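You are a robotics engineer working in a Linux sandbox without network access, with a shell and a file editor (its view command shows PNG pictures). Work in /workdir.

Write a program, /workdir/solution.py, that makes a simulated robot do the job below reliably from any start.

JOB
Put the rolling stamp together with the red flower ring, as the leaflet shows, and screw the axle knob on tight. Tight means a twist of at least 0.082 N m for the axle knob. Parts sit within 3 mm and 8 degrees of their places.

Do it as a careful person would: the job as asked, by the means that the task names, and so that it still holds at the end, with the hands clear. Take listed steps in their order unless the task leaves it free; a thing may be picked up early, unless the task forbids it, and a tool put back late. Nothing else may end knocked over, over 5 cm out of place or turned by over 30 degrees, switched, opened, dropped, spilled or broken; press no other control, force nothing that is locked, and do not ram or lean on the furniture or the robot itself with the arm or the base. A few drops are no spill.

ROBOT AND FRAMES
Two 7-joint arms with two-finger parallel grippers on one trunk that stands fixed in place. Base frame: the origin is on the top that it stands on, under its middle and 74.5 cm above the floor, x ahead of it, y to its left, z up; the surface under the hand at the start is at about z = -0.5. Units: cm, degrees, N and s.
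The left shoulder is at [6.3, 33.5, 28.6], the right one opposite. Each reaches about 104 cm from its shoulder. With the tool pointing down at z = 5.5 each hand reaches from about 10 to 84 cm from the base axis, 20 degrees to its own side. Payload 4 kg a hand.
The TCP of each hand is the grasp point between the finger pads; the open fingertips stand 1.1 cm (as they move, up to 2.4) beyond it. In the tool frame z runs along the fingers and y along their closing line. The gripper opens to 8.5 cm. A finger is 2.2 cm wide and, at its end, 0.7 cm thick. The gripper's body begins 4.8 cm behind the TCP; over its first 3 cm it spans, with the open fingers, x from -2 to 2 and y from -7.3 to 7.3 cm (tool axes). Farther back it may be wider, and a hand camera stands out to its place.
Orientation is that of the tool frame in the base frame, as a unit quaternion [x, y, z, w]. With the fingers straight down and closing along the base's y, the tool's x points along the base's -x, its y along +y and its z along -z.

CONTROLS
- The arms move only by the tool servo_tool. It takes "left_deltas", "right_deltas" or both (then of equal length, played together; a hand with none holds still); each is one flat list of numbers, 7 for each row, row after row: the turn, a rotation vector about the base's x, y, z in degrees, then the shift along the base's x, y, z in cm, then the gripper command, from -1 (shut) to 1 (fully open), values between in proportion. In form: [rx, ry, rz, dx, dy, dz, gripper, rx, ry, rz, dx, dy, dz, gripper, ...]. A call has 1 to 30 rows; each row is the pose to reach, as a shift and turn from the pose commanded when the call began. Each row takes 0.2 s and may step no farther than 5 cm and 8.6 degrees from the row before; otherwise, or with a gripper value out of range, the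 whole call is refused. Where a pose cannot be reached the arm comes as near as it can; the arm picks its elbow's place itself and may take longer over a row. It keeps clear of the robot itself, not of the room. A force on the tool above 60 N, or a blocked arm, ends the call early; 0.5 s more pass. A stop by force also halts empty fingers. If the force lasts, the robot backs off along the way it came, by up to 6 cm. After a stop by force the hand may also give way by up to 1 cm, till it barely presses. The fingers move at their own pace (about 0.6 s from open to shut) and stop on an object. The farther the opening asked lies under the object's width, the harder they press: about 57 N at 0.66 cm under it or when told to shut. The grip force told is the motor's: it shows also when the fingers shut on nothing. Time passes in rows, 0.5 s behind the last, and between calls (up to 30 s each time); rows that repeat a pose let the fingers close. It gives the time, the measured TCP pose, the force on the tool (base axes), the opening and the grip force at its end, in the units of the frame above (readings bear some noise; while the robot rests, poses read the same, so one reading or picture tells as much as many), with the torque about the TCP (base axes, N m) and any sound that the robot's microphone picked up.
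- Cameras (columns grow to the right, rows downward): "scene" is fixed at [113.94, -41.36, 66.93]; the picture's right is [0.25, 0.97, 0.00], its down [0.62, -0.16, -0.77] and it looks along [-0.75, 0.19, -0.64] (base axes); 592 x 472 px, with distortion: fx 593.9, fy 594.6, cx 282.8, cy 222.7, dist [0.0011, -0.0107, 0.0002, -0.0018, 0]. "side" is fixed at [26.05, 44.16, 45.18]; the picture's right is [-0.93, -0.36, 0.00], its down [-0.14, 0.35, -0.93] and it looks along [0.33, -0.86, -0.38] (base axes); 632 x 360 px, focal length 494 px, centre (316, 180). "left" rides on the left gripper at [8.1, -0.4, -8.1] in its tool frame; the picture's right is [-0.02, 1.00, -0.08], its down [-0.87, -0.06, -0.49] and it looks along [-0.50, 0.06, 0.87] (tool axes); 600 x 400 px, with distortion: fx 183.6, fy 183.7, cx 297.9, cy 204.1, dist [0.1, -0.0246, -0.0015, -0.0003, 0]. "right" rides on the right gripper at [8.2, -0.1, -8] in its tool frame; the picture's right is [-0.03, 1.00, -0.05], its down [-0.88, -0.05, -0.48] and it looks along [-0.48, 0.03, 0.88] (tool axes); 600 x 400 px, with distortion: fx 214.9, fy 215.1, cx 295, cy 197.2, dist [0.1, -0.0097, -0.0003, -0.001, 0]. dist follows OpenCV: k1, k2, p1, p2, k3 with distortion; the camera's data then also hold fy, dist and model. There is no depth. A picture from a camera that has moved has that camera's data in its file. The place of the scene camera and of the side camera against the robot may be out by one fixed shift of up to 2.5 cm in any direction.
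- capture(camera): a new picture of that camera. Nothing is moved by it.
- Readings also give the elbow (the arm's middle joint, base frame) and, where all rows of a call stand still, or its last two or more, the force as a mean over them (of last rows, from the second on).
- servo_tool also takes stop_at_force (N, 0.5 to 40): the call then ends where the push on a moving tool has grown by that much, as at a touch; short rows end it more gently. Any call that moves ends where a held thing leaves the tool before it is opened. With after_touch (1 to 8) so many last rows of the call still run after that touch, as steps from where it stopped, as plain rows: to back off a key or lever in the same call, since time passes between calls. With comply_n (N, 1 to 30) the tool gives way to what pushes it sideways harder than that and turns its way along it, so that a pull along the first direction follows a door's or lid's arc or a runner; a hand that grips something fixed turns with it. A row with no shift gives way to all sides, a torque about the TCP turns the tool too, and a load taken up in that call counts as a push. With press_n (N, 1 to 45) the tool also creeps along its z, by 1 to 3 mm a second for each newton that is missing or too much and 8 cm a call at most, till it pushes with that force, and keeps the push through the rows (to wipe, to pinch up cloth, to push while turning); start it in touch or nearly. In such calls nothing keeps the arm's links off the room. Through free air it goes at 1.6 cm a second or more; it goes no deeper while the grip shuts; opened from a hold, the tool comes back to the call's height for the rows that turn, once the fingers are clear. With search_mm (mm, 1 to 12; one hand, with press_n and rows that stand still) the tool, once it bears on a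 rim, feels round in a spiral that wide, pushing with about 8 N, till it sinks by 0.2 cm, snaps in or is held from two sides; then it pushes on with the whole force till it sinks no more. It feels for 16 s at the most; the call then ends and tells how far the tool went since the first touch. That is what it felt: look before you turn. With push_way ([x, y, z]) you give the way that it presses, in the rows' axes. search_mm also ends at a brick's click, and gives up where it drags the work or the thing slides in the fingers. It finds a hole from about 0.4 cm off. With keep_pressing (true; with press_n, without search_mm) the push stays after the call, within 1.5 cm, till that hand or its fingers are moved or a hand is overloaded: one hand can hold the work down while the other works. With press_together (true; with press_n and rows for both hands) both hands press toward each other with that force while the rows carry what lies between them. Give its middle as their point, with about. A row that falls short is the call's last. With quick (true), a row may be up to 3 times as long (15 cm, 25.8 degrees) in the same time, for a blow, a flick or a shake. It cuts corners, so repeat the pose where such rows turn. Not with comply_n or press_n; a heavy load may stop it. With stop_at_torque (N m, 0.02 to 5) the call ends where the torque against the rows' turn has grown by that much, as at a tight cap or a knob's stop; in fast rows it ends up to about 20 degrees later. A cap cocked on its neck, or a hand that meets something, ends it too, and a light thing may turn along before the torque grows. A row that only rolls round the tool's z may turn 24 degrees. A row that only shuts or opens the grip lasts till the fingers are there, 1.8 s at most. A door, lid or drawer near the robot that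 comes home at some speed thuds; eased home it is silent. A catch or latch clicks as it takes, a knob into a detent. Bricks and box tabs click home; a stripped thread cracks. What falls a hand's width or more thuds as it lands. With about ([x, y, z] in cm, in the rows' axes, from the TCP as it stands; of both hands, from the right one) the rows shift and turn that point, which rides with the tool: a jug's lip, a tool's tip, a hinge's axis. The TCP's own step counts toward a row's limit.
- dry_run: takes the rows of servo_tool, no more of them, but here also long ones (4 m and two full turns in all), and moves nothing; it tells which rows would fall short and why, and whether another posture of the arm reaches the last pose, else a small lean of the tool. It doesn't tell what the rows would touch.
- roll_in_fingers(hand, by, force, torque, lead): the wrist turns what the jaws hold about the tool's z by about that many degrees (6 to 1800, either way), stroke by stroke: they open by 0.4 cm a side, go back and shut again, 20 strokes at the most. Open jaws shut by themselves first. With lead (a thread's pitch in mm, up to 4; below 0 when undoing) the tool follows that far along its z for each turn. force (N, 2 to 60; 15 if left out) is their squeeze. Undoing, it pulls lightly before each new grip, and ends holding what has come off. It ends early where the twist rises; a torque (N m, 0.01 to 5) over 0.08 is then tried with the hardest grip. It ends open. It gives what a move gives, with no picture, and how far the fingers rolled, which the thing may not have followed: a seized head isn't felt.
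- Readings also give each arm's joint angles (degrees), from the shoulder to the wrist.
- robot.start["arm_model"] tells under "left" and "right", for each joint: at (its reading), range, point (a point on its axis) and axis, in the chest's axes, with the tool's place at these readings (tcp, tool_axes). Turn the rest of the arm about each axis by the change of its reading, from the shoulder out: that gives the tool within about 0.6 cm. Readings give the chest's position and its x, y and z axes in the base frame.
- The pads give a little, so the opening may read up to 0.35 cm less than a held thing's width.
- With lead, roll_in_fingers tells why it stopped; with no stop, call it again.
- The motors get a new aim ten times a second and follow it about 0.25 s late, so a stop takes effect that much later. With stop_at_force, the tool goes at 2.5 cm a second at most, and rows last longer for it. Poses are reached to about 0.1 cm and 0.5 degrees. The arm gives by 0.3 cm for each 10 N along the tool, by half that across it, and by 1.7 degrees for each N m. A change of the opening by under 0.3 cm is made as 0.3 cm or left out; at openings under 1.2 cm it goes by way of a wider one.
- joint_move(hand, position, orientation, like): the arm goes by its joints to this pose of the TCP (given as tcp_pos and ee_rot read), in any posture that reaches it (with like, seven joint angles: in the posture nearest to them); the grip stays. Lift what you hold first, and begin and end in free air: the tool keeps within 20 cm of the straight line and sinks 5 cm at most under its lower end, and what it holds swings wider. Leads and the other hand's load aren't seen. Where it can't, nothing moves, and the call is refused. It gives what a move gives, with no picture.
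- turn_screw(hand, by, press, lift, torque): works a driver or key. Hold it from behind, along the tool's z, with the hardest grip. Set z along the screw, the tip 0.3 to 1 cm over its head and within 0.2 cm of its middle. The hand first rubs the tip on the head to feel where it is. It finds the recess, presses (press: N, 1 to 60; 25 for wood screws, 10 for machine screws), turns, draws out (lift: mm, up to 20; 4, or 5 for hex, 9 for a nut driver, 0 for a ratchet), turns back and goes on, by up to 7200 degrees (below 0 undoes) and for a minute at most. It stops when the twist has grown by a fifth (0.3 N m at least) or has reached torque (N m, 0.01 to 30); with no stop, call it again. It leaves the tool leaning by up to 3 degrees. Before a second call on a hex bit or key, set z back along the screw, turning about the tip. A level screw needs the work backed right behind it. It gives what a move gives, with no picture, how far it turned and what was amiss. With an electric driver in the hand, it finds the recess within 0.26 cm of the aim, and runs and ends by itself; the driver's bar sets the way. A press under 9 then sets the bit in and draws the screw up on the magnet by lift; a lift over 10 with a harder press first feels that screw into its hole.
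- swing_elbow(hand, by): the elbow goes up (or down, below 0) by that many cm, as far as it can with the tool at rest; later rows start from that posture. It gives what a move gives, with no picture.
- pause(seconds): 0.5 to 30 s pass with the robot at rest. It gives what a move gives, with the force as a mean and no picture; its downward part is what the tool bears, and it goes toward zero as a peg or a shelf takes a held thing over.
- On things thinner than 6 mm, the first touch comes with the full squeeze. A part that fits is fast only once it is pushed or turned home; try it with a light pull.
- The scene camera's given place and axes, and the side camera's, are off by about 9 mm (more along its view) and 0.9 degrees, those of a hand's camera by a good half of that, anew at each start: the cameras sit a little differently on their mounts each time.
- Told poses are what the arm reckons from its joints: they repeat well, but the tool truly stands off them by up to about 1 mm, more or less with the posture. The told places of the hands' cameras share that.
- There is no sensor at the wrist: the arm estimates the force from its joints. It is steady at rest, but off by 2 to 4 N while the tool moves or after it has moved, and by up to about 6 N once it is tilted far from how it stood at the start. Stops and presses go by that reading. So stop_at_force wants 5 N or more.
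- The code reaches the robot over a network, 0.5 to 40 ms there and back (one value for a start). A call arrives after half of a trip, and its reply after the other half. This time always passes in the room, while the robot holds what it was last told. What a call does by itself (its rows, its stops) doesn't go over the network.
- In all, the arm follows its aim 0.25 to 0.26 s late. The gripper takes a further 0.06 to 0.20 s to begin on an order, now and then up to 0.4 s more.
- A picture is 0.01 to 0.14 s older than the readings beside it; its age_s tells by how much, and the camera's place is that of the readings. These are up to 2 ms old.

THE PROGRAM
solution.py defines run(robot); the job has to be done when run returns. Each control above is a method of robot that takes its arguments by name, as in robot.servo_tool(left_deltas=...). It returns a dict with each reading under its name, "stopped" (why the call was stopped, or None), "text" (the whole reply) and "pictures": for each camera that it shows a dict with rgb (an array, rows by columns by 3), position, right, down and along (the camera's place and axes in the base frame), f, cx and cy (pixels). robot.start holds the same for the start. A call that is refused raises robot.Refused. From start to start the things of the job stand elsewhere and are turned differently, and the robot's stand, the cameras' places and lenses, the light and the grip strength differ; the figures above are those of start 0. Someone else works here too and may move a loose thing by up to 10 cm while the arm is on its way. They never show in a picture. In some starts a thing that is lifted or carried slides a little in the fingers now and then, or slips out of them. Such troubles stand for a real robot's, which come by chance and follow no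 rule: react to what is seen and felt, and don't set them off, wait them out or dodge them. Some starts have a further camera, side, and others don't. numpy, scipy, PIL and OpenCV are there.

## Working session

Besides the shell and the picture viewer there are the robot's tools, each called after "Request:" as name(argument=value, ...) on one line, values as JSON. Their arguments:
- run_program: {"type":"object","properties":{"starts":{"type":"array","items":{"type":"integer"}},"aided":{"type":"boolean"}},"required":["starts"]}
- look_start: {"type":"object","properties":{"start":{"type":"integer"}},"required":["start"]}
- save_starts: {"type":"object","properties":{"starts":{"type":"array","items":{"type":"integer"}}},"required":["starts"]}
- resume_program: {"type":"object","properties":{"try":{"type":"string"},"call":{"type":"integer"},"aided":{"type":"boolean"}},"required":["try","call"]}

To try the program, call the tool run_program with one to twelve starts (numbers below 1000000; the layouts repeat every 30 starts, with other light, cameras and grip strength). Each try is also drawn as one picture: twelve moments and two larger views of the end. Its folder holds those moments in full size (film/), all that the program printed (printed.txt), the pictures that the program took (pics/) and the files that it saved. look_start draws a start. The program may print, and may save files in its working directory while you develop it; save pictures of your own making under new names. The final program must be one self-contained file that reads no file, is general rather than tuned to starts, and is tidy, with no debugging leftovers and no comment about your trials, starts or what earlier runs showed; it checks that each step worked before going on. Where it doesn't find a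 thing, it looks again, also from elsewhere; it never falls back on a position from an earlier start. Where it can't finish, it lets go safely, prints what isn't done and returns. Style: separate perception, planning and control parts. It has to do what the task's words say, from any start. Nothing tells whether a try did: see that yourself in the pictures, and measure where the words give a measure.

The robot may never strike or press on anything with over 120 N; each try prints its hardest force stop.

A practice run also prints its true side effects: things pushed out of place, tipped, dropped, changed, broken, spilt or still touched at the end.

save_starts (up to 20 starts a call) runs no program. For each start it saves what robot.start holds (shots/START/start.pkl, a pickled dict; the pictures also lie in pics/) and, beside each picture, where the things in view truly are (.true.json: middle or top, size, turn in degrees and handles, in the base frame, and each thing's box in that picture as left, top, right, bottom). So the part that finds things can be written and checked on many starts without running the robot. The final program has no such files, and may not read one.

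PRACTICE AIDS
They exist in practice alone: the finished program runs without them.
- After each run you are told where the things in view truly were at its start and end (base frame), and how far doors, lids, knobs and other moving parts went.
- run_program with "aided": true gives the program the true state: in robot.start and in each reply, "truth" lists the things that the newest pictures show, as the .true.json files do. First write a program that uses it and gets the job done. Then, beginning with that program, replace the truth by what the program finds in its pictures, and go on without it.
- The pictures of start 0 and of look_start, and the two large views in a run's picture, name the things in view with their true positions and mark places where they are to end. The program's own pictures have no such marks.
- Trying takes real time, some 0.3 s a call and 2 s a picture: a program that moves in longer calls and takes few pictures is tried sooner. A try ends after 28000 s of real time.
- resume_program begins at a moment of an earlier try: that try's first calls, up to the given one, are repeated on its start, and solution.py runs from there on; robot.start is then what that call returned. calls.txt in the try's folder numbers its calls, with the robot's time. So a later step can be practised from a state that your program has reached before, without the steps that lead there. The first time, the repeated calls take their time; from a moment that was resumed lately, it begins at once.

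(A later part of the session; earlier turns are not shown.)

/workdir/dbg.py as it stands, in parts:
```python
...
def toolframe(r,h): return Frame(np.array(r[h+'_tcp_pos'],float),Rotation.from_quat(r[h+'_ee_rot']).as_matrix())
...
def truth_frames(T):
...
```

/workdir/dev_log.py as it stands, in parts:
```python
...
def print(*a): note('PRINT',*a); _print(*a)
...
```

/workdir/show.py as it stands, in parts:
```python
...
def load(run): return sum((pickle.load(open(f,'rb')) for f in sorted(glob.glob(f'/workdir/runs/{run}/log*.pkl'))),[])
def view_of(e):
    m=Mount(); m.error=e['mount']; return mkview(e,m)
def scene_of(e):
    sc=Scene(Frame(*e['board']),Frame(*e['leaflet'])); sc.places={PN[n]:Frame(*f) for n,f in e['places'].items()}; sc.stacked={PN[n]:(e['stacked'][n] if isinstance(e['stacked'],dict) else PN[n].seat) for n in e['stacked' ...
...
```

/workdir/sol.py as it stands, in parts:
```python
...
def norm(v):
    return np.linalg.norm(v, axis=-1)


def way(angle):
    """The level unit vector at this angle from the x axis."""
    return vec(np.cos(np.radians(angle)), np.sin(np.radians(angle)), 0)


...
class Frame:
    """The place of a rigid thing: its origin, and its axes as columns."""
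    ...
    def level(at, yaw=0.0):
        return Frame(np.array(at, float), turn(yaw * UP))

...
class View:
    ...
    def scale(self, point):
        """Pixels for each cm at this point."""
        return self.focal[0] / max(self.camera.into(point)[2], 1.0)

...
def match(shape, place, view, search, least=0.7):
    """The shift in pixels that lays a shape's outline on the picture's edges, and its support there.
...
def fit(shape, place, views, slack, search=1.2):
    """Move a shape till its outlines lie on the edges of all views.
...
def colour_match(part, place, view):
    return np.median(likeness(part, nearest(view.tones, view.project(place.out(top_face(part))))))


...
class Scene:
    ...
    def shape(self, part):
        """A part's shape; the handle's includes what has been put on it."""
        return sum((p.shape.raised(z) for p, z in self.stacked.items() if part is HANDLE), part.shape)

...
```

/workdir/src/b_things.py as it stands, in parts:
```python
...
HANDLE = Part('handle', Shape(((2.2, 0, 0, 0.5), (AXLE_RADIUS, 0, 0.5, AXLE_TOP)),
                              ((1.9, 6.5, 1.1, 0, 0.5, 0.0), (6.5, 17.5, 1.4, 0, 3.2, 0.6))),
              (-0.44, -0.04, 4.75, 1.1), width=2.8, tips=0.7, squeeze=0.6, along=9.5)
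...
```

```bash
cd /workdir && grep -E "TAP|axle \(|axle None|measure |hold |taken|PRINT|thud" runs/030_start75/trace.txt | cut -c1-200; echo; grep -E "TAP|axle \(|axle None|measure |hold |taken|PRINT|thud" runs/030_start81/trace.txt | cut -c1-200
```

```text
   measure handle (array([56.63, 10.74,  0.59]), 0, array([-0.05,  0.17, -0.11]))
   measure spacer (array([84.67, 15.18,  0.59]), 0, array([-0.13,  0.08, -0.11]))
   taken spacer [ 0.12 -1.  ] true (array([ 0.18,  0.05, -0.05]), 0)
   measure spacer (array([62.21, 14.28,  0.59]), 0, array([-0.09,  0.08, -0.11]))
   taken spacer [-0.29 -0.06] true (array([ 0.11,  0.04, -0.11]), 0)
57 l t 134.8 ['look_from', 'travel'] [35.18, 22.44, 16.23] F [-1.7, 1.9, -0.3] T 0.04 el 69.7 w 1.44 0.1 stopped in row 12 (left hand): the held thing left the tool; the comma ['heard: thud']
PRINT the left hand did not arrive (stopped in row 12 (left hand): the held thing left the tool; the commanded pose is now the measured one); trying again
   axle (array([43.19, 24.19,  0.59]), np.float64(-43.8), array([-0.1 ,  0.08, -0.11]))
PRINT the spacer is not on the axle; trying again
   measure spacer (array([35.1 , 22.46,  0.59]), 0, array([-0.1 ,  0.06, -0.11]))
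   taken spacer [-0.39  0.52] true (array([ 0.11,  0.03, -0.11]), 0)
   hold spacer [-0.049  0.     2.715] px [ 0.65 -0.17] None true (array([ 0.12,  0.04, -0.14]), 0)
   axle (array([43.16, 24.15,  0.59]), np.float64(-43.8), array([-0.14,  0.04, -0.11]))
   hold spacer [-0.049  0.     2.715] px [-0.15  0.02] None true (array([ 0.11,  0.01, -0.09]), 0)
   TAP spacer ok [-1.0e-03 -2.9e-02  6.1e+00] [-3.5 -0.1 -1.7]
   axle (array([43.18, 24.16,  0.59]), np.float64(-43.5), array([-0.11,  0.05, -0.11]))
   measure drum (array([50.3 , 29.73,  0.59]), 0, array([-0.1 ,  0.03, -0.11]))
   taken drum [0.01 0.14] true (array([ 0.1 , -0.01, -0.05]), 0)
   hold drum [-0.087  0.     3.675] px [-0.17 -0.11] None true (array([ 0.08,  0.08, -0.04]), 0)
   axle (array([43.18, 24.19,  0.59]), np.float64(-43.6), array([-0.12,  0.08, -0.11]))
   hold drum [-0.087  0.     3.675] px [0.14 0.22] None true (array([ 0.06,  0.01, -0.06]), 0)
   TAP drum ok [0.037 0.008 6.09 ] [-1.7  1.6  0.1]
   axle (array([43.22, 24.22,  0.59]), np.float64(-44.4), array([-0.08,  0.1 , -0.11]))
   measure flower ring (array([61.02, 22.53,  0.59]), 0, array([-0.08,  0.03, -0.11]))
   taken flower ring [ 0.03 -1.42] true (array([ 0.19,  0.02, -0.1 ]), 0)
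   hold flower ring [-0.139  0.     2.884] px [-0.02 -1.78] None true (array([ 0.37,  0.08, -0.16]), 0)
   axle (array([43.19, 24.19,  0.59]), np.float64(-44.4), array([-0.11,  0.08, -0.11]))
   hold flower ring [-0.139  0.     2.884] px [-0.48 -2.4 ] None true (array([ 0.39, -0.02, -0.06]), 0)
   TAP flower ring BLOCKED [ 0.008 -0.02   4.335] [-1.9  0.8  0.5]
   TAP flower ring BLOCKED [ 0.036 -0.006  4.345] [-1.7  0.6  0.6]
   TAP flower ring BLOCKED [ 0.02  -0.007  4.375] [-2.2  0.7  1.3]
   TAP flower ring BLOCKED [ 0.056 -0.036  4.355] [-2.7  1.7  0.9]
   TAP flower ring BLOCKED [-0.097 -0.066  4.355] [-2.  -0.7 -0.4]
   TAP flower ring BLOCKED [-9.000e-02 -4.000e-03  4.335e+00] [-1.4  1.2 -1.4]
   TAP flower ring BLOCKED [0.025 0.019 4.355] [-1.9  1.4 -0.1]
   TAP flower ring BLOCKED [0.023 0.079 4.365] [-1.   1.7  1.1]
   TAP flower ring BLOCKED [0.145 0.033 4.335] [-2.4  1.3 -0.1]
   TAP flower ring BLOCKED [ 0.083 -0.109  4.335] [-1.1  2.   0.7]
   TAP flower ring BLOCKED [-2.000e-03 -7.200e-02  4.345e+00] [-2.7  1.9  0.9]
   TAP flower ring BLOCKED [-0.021 -0.112  4.355] [-2.2  0.8  0.9]
   TAP flower ring BLOCKED [-0.139 -0.046  4.325] [-1.4  1.5  0.3]
   TAP flower ring BLOCKED [-0.06  -0.023  4.345] [-1.5  1.6  0.7]
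   TAP flower ring BLOCKED [-0.198  0.073  4.286] [-4.6  3.4  4. ]
   TAP flower ring BLOCKED [-0.033  0.088  4.355] [-2.9  1.9  0. ]
   TAP flower ring BLOCKED [0.05  0.17  4.355] [-1.8  1.7  1.4]
   TAP flower ring BLOCKED [0.018 0.059 4.345] [-1.8  1.4 -0.4]
   TAP flower ring BLOCKED [ 2.460e-01 -4.000e-03  4.365e+00] [-2.   1.9 -0.2]
   TAP flower ring BLOCKED [ 0.153 -0.097  4.345] [-1.7  1.5 -1.5]
   TAP flower ring BLOCKED [ 0.14  -0.147  4.345] [-2.2  1.3  0. ]
   TAP flower ring BLOCKED [ 0.06  -0.14   4.355] [-0.5  1.4  0.6]
   TAP flower ring BLOCKED [-0.059 -0.173  4.345] [-1.5  1.   0.5]
   TAP flower ring BLOCKED [-0.111 -0.135  4.335] [-2.4  0.7  0.9]
   TAP flower ring ok [-0.192 -0.077  4.025] [-1.7  1.3 -1.1]
   axle (array([43.33, 24.31,  0.59]), np.float64(-44.5), array([-0.16, -0.  , -0.11]))
   measure side disc (array([45.81, 11.06,  0.59]), 0, array([-0.09,  0.06, -0.11]))
   taken side disc [0.07 1.33] true (array([ 0.11,  0.01, -0.11]), 0)
   hold side disc [-0.048  0.     2.915] px [ 0.12 -1.24] None true (array([ 0.04,  0.07, -0.05]), 0)
   axle (array([43.31, 24.3 ,  0.59]), np.float64(-44.4), array([-0.18, -0.01, -0.11]))
   hold side disc [-0.048  0.     2.915] px [ 0.  -1.2] None true (array([ 0.12,  0.08, -0.13]), 0)
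   TAP side disc ok [3.90e-02 6.00e-03 6.16e+00] [-2.7  0.7  0.2]
   axle (array([43.33, 24.3 ,  0.59]), np.float64(-44.6), array([-0.16, -0.01, -0.11]))
   measure axle knob (array([53.61,  4.82,  0.59]), 0, array([-0.09,  0.12, -0.11]))
   taken axle knob [ 0.08 -0.03] true (array([ 0.14,  0.03, -0.06]), 0)
   hold axle knob [-0.033  0.     2.635] px [1.11 2.18] None true (array([0.1 , 0.04, 0.01]), 0)
   axle (array([43.32, 24.29,  0.59]), np.float64(-44.7), array([-0.17, -0.02, -0.11]))
   hold axle knob [-0.033  0.     2.635] px [-1.15 -0.07] None true (array([ 0.12,  0.  , -0.07]), 0)
   TAP axle knob BLOCKED [ 0.011 -0.015  6.66 ] [-3.7  1.7  3.9]
   axle (array([43.34, 24.33,  0.59]), np.float64(-44.7), array([-0.15,  0.02, -0.11]))
   axle (array([43.34, 24.34,  0.59]), np.float64(-44.2), array([-0.15,  0.03, -0.11]))
   axle (array([43.34, 24.34,  0.59]), np.float64(-44.0), array([-0.06,  0.13, -0.11]))
   axle (array([43.34, 24.33,  0.59]), np.float64(-44.0), array([-0.06,  0.12, -0.11]))
   axle (array([43.43, 24.43,  0.59]), np.float64(-44.5), array([-0.16,  0.02, -0.11]))
PRINT The stamp is put together and its axle knob is tight.

   measure handle (array([ 70.97, -17.65,  -0.13]), 0, array([ 0.18,  0.17, -0.03]))
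   measure spacer (array([ 49.71, -10.55,  -0.13]), 0, array([ 0.01,  0.05, -0.03]))
   taken spacer [0.68 1.03] true (array([ 0.01, -0.01, -0.03]), 1)
   hold spacer [0.038 0.    2.645] px [-1.15 -0.58] None true (array([-0.04,  0.  , -0.05]), 1)
   axle (array([ 49.62, -17.46,  -0.13]), np.float64(149.1), array([ 0.06, -0.02, -0.03]))
   hold spacer [0.038 0.    2.645] px [-0.49 -0.12] None true (array([ 0.02,  0.01, -0.09]), 1)
   TAP spacer ok [-0.045 -0.073  6.08 ] [ 0.9  0.7 -0.6]
   axle (array([ 49.52, -17.5 ,  -0.13]), np.float64(149.0), array([-0.04, -0.06, -0.03]))
   measure drum (array([ 39.07, -19.63,  -0.13]), 0, array([-0.03, -0.03, -0.03]))
   taken drum [0.42 0.1 ] true (array([-0.  ,  0.05, -0.08]), 0)
PRINT the right hand did not arrive (stopped in row 6 (right hand): the held thing left the tool; the commanded pose is now the measured one); trying again
   axle (array([ 49.54, -17.5 ,  -0.13]), np.float64(148.6), array([-0.02, -0.06, -0.03]))
PRINT the drum is not on the axle; trying again
   measure drum (array([ 43.66, -23.11,  -0.13]), 0, array([ 0.06, -0.01, -0.03]))
   taken drum [0.21 0.49] true (array([-0.05,  0.02, -0.08]), 0)
PRINT the right hand did not arrive (stopped in row 6 (right hand): the held thing left the tool; the commanded pose is now the measured one); trying again
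   axle (array([ 49.53, -17.51,  -0.13]), np.float64(148.5), array([-0.02, -0.07, -0.03]))
PRINT the drum is not on the axle; trying again
   measure drum (array([ 43.09, -22.35,  -0.13]), 0, array([-0.01, -0.05, -0.03]))
   taken drum [0.3  0.94] true (array([ 0.02, -0.04, -0.08]), 0)
   hold drum [0.017 0.    3.664] px [ 0.02 -0.05] None true (array([ 0.05, -0.02, -0.1 ]), 0)
   axle (array([ 49.55, -17.49,  -0.13]), np.float64(149.1), array([-0.01, -0.05, -0.03]))
   hold drum [0.017 0.    3.664] px [-0.22  0.11] None true (array([-0.02, -0.  , -0.06]), 0)
   TAP drum ok [ 6.00e-03 -6.80e-02  6.13e+00] [ 0.6  0.9 -0.6]
   axle (array([ 49.55, -17.47,  -0.13]), np.float64(148.9), array([-0.  , -0.03, -0.03]))
   measure flower ring (array([ 51.29, -28.42,  -0.13]), 0, array([-0.01, -0.02, -0.03]))
   taken flower ring [ 0.14 -0.09] true (array([ 0.01, -0.04, -0.03]), 0)
   hold flower ring [-0.079  0.     2.784] px [-0.35 -1.8 ] None true (array([0.04, 0.03, 0.03]), 0)
   axle (array([ 49.53, -17.46,  -0.13]), np.float64(149.0), array([-0.03, -0.02, -0.03]))
   hold flower ring [-0.079  0.     2.784] px [ 0.04 -1.71] None true (array([-0.01, -0.02,  0.09]), 0)
   TAP flower ring BLOCKED [-0.019  0.027  4.343] [ 3.1 -0.1 -1.6]
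   TAP flower ring BLOCKED [0.054 0.023 4.363] [ 2.1  1.1 -0.8]
   TAP flower ring BLOCKED [0.025 0.064 4.353] [ 1.1 -0.3 -1.3]
   TAP flower ring BLOCKED [ 0.049 -0.005  4.373] [ 0.7 -0.7 -1.5]
   TAP flower ring BLOCKED [0.032 0.02  4.353] [ 1.  -0.2 -0.6]
   TAP flower ring ok [-0.084 -0.06   4.083] [ 1.5 -1.3 -0.6]
   axle (array([ 49.56, -17.47,  -0.13]), np.float64(149.1), array([-0.  , -0.03, -0.03]))
   measure side disc (array([ 28.5 , -14.14,  -0.13]), 0, array([-0.  ,  0.06, -0.03]))
   taken side disc [-0.22  1.44] true (array([-0.  , -0.04, -0.03]), 0)
   hold side disc [-0.045  0.     2.884] px [ 0.99 -0.89] None true (array([ 0.  , -0.03, -0.05]), 0)
   axle (array([ 49.53, -17.48,  -0.13]), np.float64(149.2), array([-0.02, -0.04, -0.03]))
   hold side disc [-0.045  0.     2.884] px [ 0.15 -1.1 ] None true (array([-0.03, -0.03, -0.02]), 0)
   TAP side disc ok [ 0.064 -0.012  6.08 ] [1.2 0.4 0.2]
   axle (array([ 49.56, -17.45,  -0.13]), np.float64(149.3), array([-0.  , -0.01, -0.03]))
   measure axle knob (array([ 38.1 , -29.33,  -0.13]), 0, array([ 0.  ,  0.07, -0.03]))
   taken axle knob [0.87 1.07] true (array([-0.1 , -0.04, -0.08]), 1)
   hold axle knob [0.05  0.    2.624] px [-0.06  3.05] None true (array([-0.08,  0.02, -0.08]), 1)
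   axle (array([ 49.55, -17.43,  -0.13]), np.float64(149.3), array([-0.01,  0.01, -0.03]))
   hold axle knob [0.05  0.    2.624] px [-2.69  0.85] None true (array([-0.04,  0.  , -0.04]), 1)
   TAP axle knob ok [-0.045  0.008  6.62 ] [-1.5  0.1  3. ]
   axle (array([ 49.45, -17.51,  -0.13]), np.float64(149.3), array([ 0.01,  0.08, -0.03]))
   axle (array([ 49.46, -17.49,  -0.13]), np.float64(149.3), array([ 0.02,  0.1 , -0.03]))
PRINT the fingers met something beside the handle; trying again
   axle (array([ 50.2 , -17.75,  -0.13]), np.float64(157.4), array([-0.04,  0.04, -0.03]))
PRINT the handle has been moved; trying again
   axle (array([ 50.21, -17.76,  -0.13]), np.float64(157.4), array([-0.03,  0.02, -0.03]))
   axle (array([ 50.2 , -17.79,  -0.13]), np.float64(157.3), array([ 0.06, -0.  , -0.03]))
   axle (array([ 50.2 , -17.79,  -0.13]), np.float64(157.3), array([ 0.06,  0.  , -0.03]))
   axle (array([ 50.22, -17.81,  -0.13]), np.float64(157.2), array([ 0.07,  0.08, -0.03]))
PRINT The stamp is put together and its axle knob is tight.
```

```bash
cd /workdir && export OMP_NUM_THREADS=1 && python - <<'E'
from show import *
L=load('030_start81')
last=None
for e in L:
    T=e['truth']; h=T.get('roller handle'); l=T.get('rolling stamp leaflet')
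    s=(h and (h['centre'][:2],h['yaw']), l and (l['centre'][:2],l['yaw']))
    if s!=last: print(e['n'],e['stack'][-2:],s)
    last=s
F=truth_frames({k:v for e in L[:12] for k,v in e['truth'].items()}); print(F['rolling stamp leaflet'].at,F['rolling stamp leaflet'].yaw)
for k in (3,12): print(L[k]['leaflet'][0],Frame(*L[k]['leaflet']).yaw)
E
python show.py 030_start81 212 236
```

```text
3 ['_run_code', 'find_table'] (([63.4, -19.8], -165.0), ([29.9, -47.8], 133.0))
9 ['look_round', 'look_from'] (([63.4, -19.8], -165.0), ([30.5, -47.1], 131.0))
16 ['look_round', 'look_from'] (([63.4, -19.8], -165.0), ([30.8, -46.8], 130.0))
39 ['locate', 'look_from'] (([43.0, -13.5], 149.0), ([30.8, -46.8], 130.0))
212 ['measure_axle', 'look_from'] (([42.4, -14.6], 157.0), ([30.8, -46.8], 130.0))
227 ['measure_axle', 'look_from'] (([43.2, -14.8], 157.0), ([30.8, -46.8], 130.0))
235 ['measure_axle', 'look_from'] (([43.1, -14.8], 157.0), ([30.8, -46.8], 130.0))
321 ['measure_axle', 'look_from'] (([43.1, -14.9], 157.0), ([30.8, -46.8], 130.0))
[ 38.19232888 -40.59709957  -0.8       ] 130.0
[ 36.30949261 -41.92135242  -0.7       ] 132.0
[ 37.26487942 -40.6972207   -0.83422716] 132.65588454743835
```

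View /workdir/v/a.png

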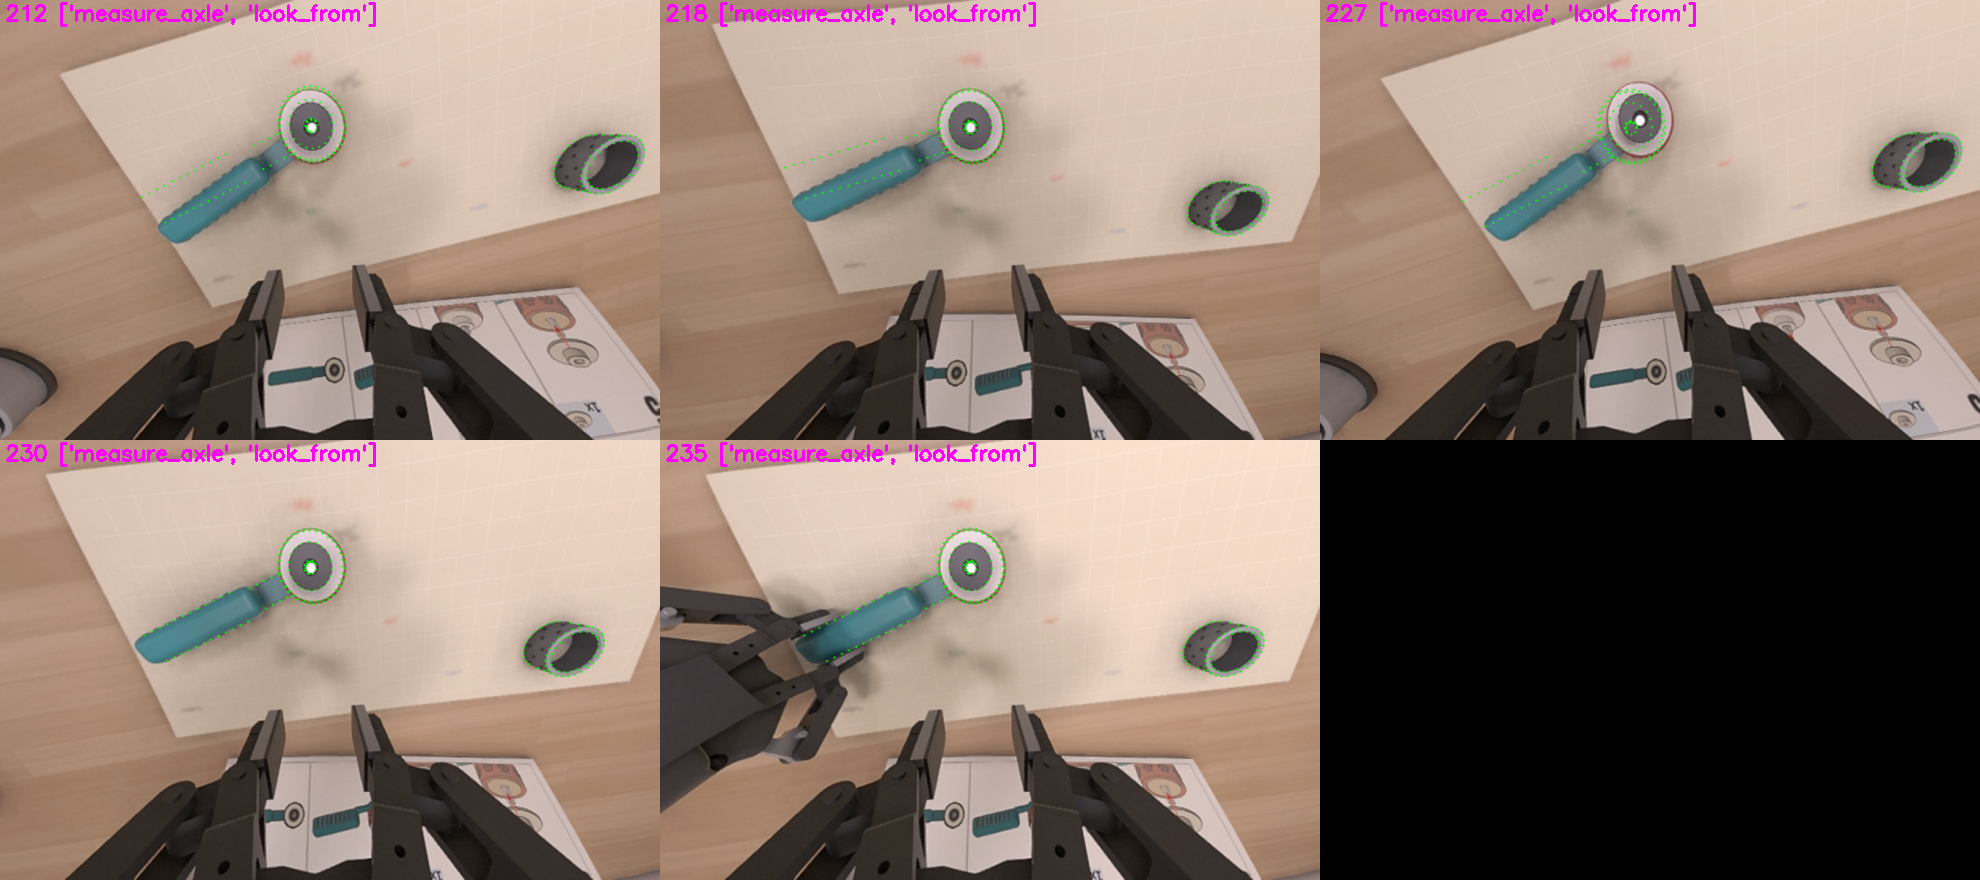

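```bash
cd /workdir && export OMP_NUM_THREADS=1 && head -26 runs/030_start81/trace.txt | cut -c1-200; head -c 2500 runs/030_start81/calls.txt; python - <<'E'
from show import *
L=load('030_start81')
for e in L[:10]:
    h=e['h']; r=e['r']; t=toolframe(r,h); print(e['n'],h,t.at,round(t.yaw),round(180-t.tilt),r[h+'_elbow'],r[h+'_joint angles'])
print(L[0]['truth']['rolling stamp leaflet'])
E
python show.py 030_start81 0 20
```

```text
1 l t 7.6 ['find_table', 'reset_posture'] [46.64, 3.82, 34.02] F [-1.7, 1.1, -1.1] T -0.11 el 70.11 w 8.5 0.1  
2 l t 8.6 ['find_table', 'reset_posture'] [46.65, 3.82, 34.0] F [-1.7, 1.1, -1.2] T -0.11 el 70.11 w 8.5 0.1  
3 pic ['_run_module_as_main', '_run_code', 'find_table']
4 r t 16.9 ['find_table', 'reset_posture'] [55.93, -35.41, 33.96] F [3.0, 1.2, -0.9] T 0.0 el 70.19 w 8.5 0.2  
5 r t 17.8 ['find_table', 'reset_posture'] [55.95, -35.41, 33.95] F [3.0, 1.1, -0.7] T 0.0 el 70.19 w 8.5 0.0  
6 pic ['_run_module_as_main', '_run_code', 'find_table']
7 l t 34.7 ['_run_code', 'find_table'] [39.89, 35.59, 34.01] F [-1.3, -0.5, -0.1] T -0.12 el 70.5 w 8.5 0.0  
8 r t 38.1 ['look_from', 'travel'] [29.38, -10.05, 14.35] F [2.6, 1.9, -0.9] T 0.08 el 69.41 w 8.5 0.2  
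9 pic ['_run_code', 'survey', 'look_round', 'look_from']
10 r t 41.9 ['look_from', 'travel'] [36.76, -10.5, 16.11] F [-0.3, 0.2, -1.8] T 0.09 el 63.71 w 8.5 0.1  
11 pic ['_run_code', 'survey', 'look_round', 'look_from']
12 r t 43.9 ['look_from', 'travel'] [47.11, -22.66, 16.0] F [1.8, 0.2, -1.4] T 0.18 el 62.59 w 8.5 0.2  
13 pic ['_run_code', 'survey', 'look_round', 'look_from']
14 r t 45.5 ['travel', 'lift_elbow'] [47.11, -22.66, 16.01] F [0.6, -0.3, -1.3] T 0.06 el 65.1 w 8.5 0.0  
15 r t 49.9 ['look_from', 'travel'] [37.58, -18.45, 12.89] F [2.7, 1.0, 0.8] T 0.08 el 66.21 w 8.5 0.0  
16 pic ['_run_code', 'survey', 'look_round', 'look_from']
17 r t 53.1 ['look_from', 'travel'] [59.74, -31.32, 16.12] F [-0.5, -0.4, 0.3] T -0.01 el 58.1 w 8.5 0.0  
18 pic ['_run_code', 'survey', 'look_round', 'look_from']
19 r t 56.3 ['look_from', 'travel'] [58.33, -29.44, 16.02] F [2.5, 0.1, -1.6] T 0.03 el 61.49 w 8.5 0.1  
20 pic ['_run_code', 'survey', 'look_round', 'look_from']
21 r t 58.2 ['look_from', 'travel'] [66.43, -36.98, 15.44] F [0.1, -0.1, -0.2] T 0.12 el 58.5 w 8.5 0.1  
22 pic ['_run_code', 'survey', 'look_round', 'look_from']
23 r t 61.8 ['look_from', 'travel'] [63.58, -45.27, 14.4] F [2.5, -0.7, -0.3] T 0.27 el 60.49 w 8.5 0.0  
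24 pic ['_run_code', 'survey', 'look_round', 'look_from']
25 r t 93.9 ['look_from', 'travel'] [53.58, -21.96, 15.46] F [1.6, 0.4, -1.2] T 0.02 el 63.99 w 4.44 0.1  
26 pic ['station', 'take', 'locate', 'look_from']
1 7.6 s joint_move
2 8.6 s servo_tool
3 8.6 s capture
4 16.9 s joint_move
5 17.8 s servo_tool
6 17.9 s capture
7 34.7 s servo_tool
8 38.1 s servo_tool
9 38.1 s capture
10 41.9 s servo_tool
11 42.0 s capture
12 43.9 s servo_tool
13 44.0 s capture
14 45.5 s swing_elbow
15 49.9 s servo_tool
16 49.9 s capture
17 53.1 s servo_tool
18 53.1 s capture
19 56.3 s servo_tool
20 56.4 s capture
21 58.2 s servo_tool
22 58.2 s capture
23 61.8 s servo_tool
24 61.8 s capture
25 93.9 s servo_tool
26 93.9 s capture
27 95.7 s servo_tool
28 95.7 s capture
29 97.2 s servo_tool
30 99.0 s servo_tool
31 100.5 s servo_tool
32 103.1 s servo_tool
33 105.6 s servo_tool
34 106.6 s servo_tool
35 107.8 s servo_tool
36 108.7 s servo_tool
37 110.0 s servo_tool
38 112.9 s servo_tool
39 112.9 s capture
40 114.9 s servo_tool
41 115.0 s capture
42 115.8 s servo_tool
43 117.5 s servo_tool
44 119.1 s servo_tool
45 119.1 s capture
46 121.5 s servo_tool
47 121.5 s capture
48 123.4 s servo_tool
49 123.5 s capture
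50 124.8 s servo_tool
51 127.2 s servo_tool
52 131.7 s servo_tool
53 133.1 s servo_tool
54 134.0 s servo_tool
55 135.4 s servo_tool
56 137.2 s servo_tool
57 137.2 s capture
58 139.1 s servo_tool
59 145.3 s servo_tool
60 146.2 s servo_tool
61 147.6 s servo_tool
62 149.8 s servo_tool
63 149.8 s capture
64 151.6 s servo_tool
65 151.7 s capture
66 152.8 s servo_tool
67 154.5 s servo_tool
68 156.1 s servo_tool
69 156.1 s capture
70 157.6 s servo_tool
71 158.7 s servo_tool
72 160.1 s servo_tool
73 160.2 s capture
74 162.1 s servo_tool
75 166.5 s servo_tool
76 167.4 s servo_tool
77 168.6 s servo_tool
78 172.3 s servo_tool
79 172.4 s capture
80 175.6 s servo_tool
81 175.6 s capture
82 178.8 s servo_tool
83 178.8 s capture
84 180.4 s servo_tool
85 183.8 s servo_tool
86 183.9 s capture
87 185.7 s servo_tool
88 185.7 s capture
89 186.8 s servo_tool
90 188.5 s servo_tool
91 189.9 s servo_tool
92 189.9 s capture
93 191.4 s servo_tool
94 192.5 s servo_tool
95 193.9 s servo_tool
96 193.9 s capture
97 195.8 s servo_tool
98 200.2 s servo_tool
99 201.1 s servo_tool
100 202.3 s servo_tool
101 205.8 s servo_tool
102 205.9 s capture
103 209.1 s servo_tool
104 209.1 s capture
105 212.3 s servo_tool
106 212.3 s capture
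107 213.9 s servo_tool
108 217.2 s servo_tool
109 217.2 s capture
110 219.0 s servo_tool
111 219.0 s capture
112 220.1 s servo_tool
113 221.9 s servo_tool
114 223.2 s servo_tool
115 223.3 s capture
116 225.3 s servo_tool
117 225.3 s capture
118 227.2 s servo_tool
119 227.2 s capture
120 228.6 s se3 left [46.65  3.82 34.  ] -36 25 [11.4, 29.19, 70.11] [39.8, 8.9, 5.0, 96.1, -1.3, 50.1, 1.6]
6 right [ 55.95 -35.41  33.95] -3 25 [12.39, -33.6, 70.19] [-1.0, 8.8, 2.4, 96.4, -0.8, 49.6, 0.9]
9 right [ 29.38 -10.05  14.35] -10 20 [11.88, -24.6, 69.41] [58.0, 14.2, -4.8, 131.5, 37.9, 34.0, -103.8]
11 right [ 36.76 -10.5   16.11] 80 10 [29.0, -30.22, 63.71] [8.8, 34.0, -48.4, 103.3, 32.1, 66.1, 9.7]
13 right [ 47.11 -22.66  16.  ] 92 0 [28.8, -42.9, 62.59] [-21.5, 36.9, -55.0, 102.2, 34.7, 59.7, 45.1]
16 right [ 37.58 -18.45  12.89] -13 30 [5.69, -14.21, 66.21] [93.5, 25.7, 61.2, 141.5, 7.8, 6.1, -59.7]
18 right [ 59.74 -31.32  16.12] 2 10 [35.91, -30.4, 58.1] [5.9, 45.3, 8.7, 66.5, -5.7, 78.6, 4.3]
20 right [ 58.33 -29.44  16.02] -73 0 [30.8, -24.79, 61.49] [19.7, 38.0, 27.0, 83.6, -18.2, 62.7, -62.5]
22 right [ 66.43 -36.98  15.44] -52 10 [35.0, -27.1, 58.5] [12.7, 44.2, 24.4, 72.8, -10.9, 59.2, -42.4]
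24 right [ 63.58 -45.27  14.4 ] 38 20 [29.09, -47.9, 60.49] [-31.6, 41.0, -18.3, 84.3, -6.5, 45.2, 61.1]
{'name': 'rolling stamp leaflet', 'centre': [29.9, -47.8, 12.5], 'size': [42.0, 19.3, 26.5], 'yaw': 133.0, 'tilt': 0, 'foot_top_z': [-0.8, 25.8]}
```

View /workdir/v/a.png

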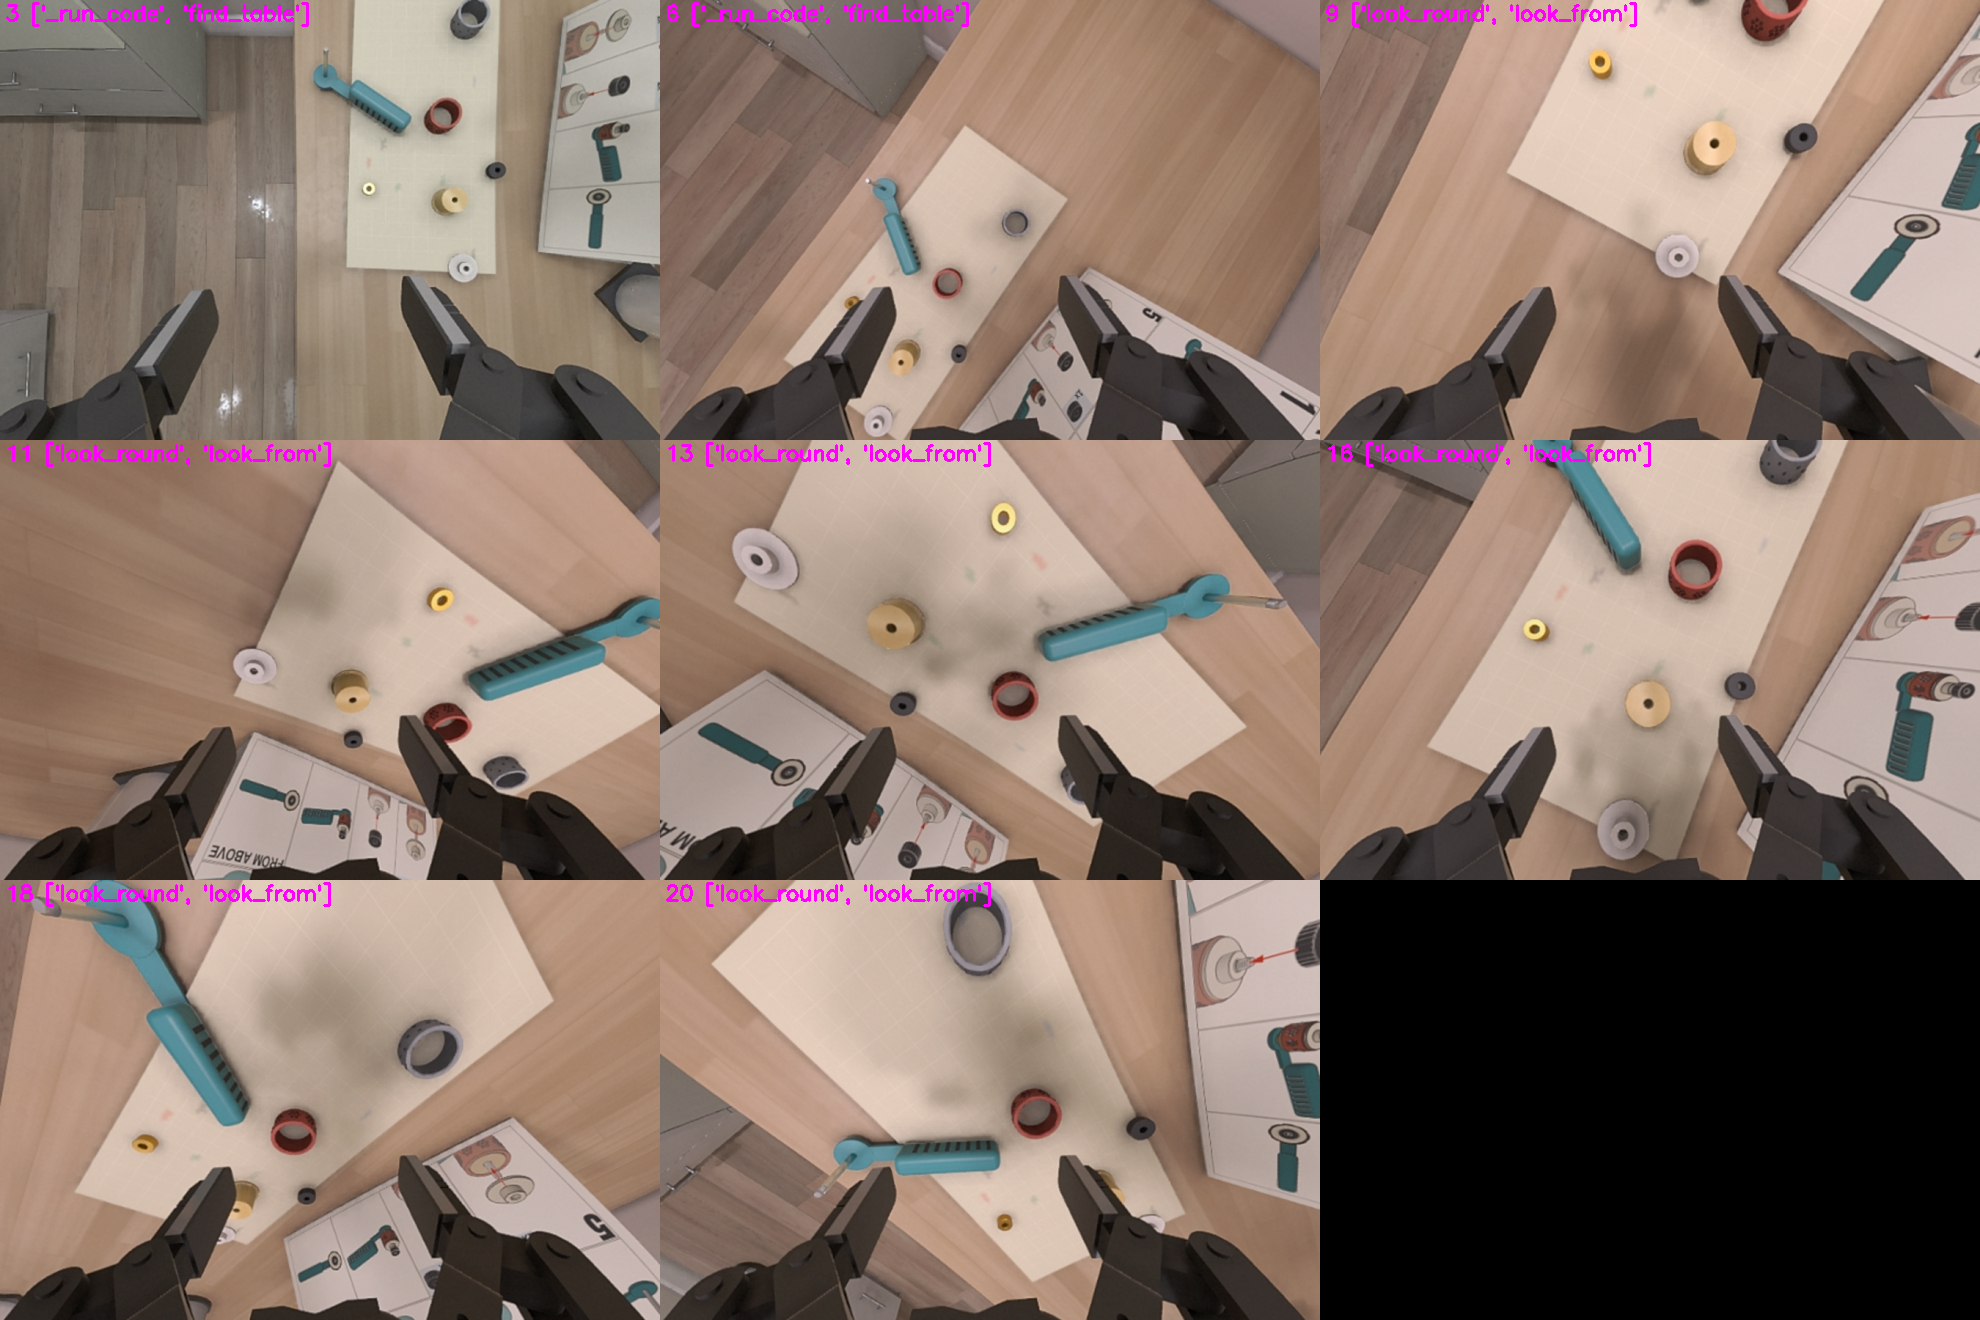

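```bash
cd /workdir && export OMP_NUM_THREADS=1 && cat > t19.py <<'E'
# false fits: start from a displaced place, see what support a wrong fit gets
from show import *
rng=np.random.default_rng(int(sys.argv[1])); R={}
for d in sorted(glob.glob('runs/030_*'))[int(sys.argv[1])::2]:
    L=[e for e in load(d.split('/')[1]) if e['places']]
    for e in L[::2]:
        sc=scene_of(e); v=view_of(e)
        for p,pl in sc.places.items():
            if v.scale(pl.at)<7: continue
            g=Frame.level(pl.at+rng.uniform(1.5,8)*way(rng.uniform(0,360)),pl.yaw)
            if match(sc.shape(p),g,v,0.0,0.4 if p is HANDLE else 0.7)[1] is None: continue
            q,s=fit(sc.shape(p),g,[v],(1,1,.3,.01,.01,3 if p is HANDLE else .01))
            if norm((q.at-pl.at)[:2])>0.8: R.setdefault(p.name,[]).append((round(s,2),round(float(colour_match(p,q,v)),2),round(norm((q.at-pl.at)[:2]),1)))
for n,r in R.items(): print(n,len(r),[tuple(map(float,x)) for x in sorted(r)[::-1][:6]])
E
(python t19.py 0 > o0.txt 2>&1 &  python t19.py 1 > o1.txt 2>&1; wait); cat o0.txt o1.txt
```

```text
axle knob 26 [(0.38, 0.09, 8.1), (0.29, 0.92, 1.8), (0.22, 0.66, 1.0), (0.2, 0.39, 6.3), (0.15, 0.28, 6.3), (0.12, 0.04, 5.9)]
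handle 96 [(0.39, 0.74, 7.4), (0.37, 0.98, 1.0), (0.36, 0.05, 8.4), (0.27, 0.04, 3.7), (0.26, 0.77, 6.7), (0.26, 0.58, 5.9)]
dot ring 15 [(0.26, 0.54, 1.0), (0.16, 0.37, 1.6), (0.14, 0.31, 3.2), (0.13, 0.3, 5.4), (0.1, 0.68, 5.3), (0.07, 0.56, 5.3)]
drum 30 [(0.29, 0.94, 1.5), (0.28, 0.83, 1.0), (0.27, 0.83, 6.2), (0.23, 0.41, 3.9), (0.22, 0.35, 6.3), (0.19, 0.94, 1.2)]
flower ring 36 [(0.17, 0.09, 1.5), (0.14, 0.07, 5.8), (0.13, 0.09, 1.2), (0.13, 0.05, 4.7), (0.13, 0.04, 7.7), (0.12, 0.06, 7.0)]
side disc 30 [(0.19, 0.88, 1.0), (0.18, 0.74, 1.4), (0.15, 0.84, 4.1), (0.15, 0.8, 4.9), (0.15, 0.42, 1.6), (0.14, 0.45, 6.8)]
spacer 18 [(0.22, 0.57, 7.0), (0.16, 0.59, 2.8), (0.14, 0.48, 4.0), (0.13, 0.4, 2.4), (0.12, 0.37, 5.5), (0.11, 0.42, 3.5)]
dot ring 41 [(0.34, 0.88, 3.0), (0.28, 0.77, 2.6), (0.26, 0.77, 1.8), (0.2, 0.65, 2.5), (0.16, 0.77, 2.5), (0.16, 0.75, 4.7)]
spacer 14 [(0.25, 0.41, 3.4), (0.2, 0.41, 3.0), (0.17, 0.7, 6.9), (0.15, 0.65, 2.2), (0.13, 0.87, 2.7), (0.12, 0.4, 5.0)]
drum 24 [(0.22, 0.81, 6.9), (0.2, 0.87, 6.3), (0.18, 0.87, 1.0), (0.15, 0.93, 1.7), (0.15, 0.47, 2.4), (0.12, 0.87, 5.3)]
handle 90 [(0.37, 0.35, 0.9), (0.35, 0.83, 1.8), (0.35, 0.07, 0.9), (0.32, 0.44, 4.7), (0.28, 0.04, 1.0), (0.27, 0.06, 1.2)]
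flower ring 17 [(0.22, 0.06, 1.1), (0.2, 0.07, 2.4), (0.19, 0.12, 5.6), (0.18, 0.09, 3.6), (0.15, 0.06, 5.4), (0.15, 0.06, 1.0)]
side disc 30 [(0.75, 0.99, 0.8), (0.35, 0.11, 4.9), (0.25, 0.26, 1.8), (0.2, 0.02, 4.1), (0.14, 0.93, 1.2), (0.14, 0.87, 6.0)]
axle knob 49 [(0.61, 1.0, 1.2), (0.34, 0.13, 7.1), (0.34, 0.13, 2.3), (0.32, 0.16, 6.9), (0.27, 0.92, 1.2), (0.27, 0.87, 0.9)]
```

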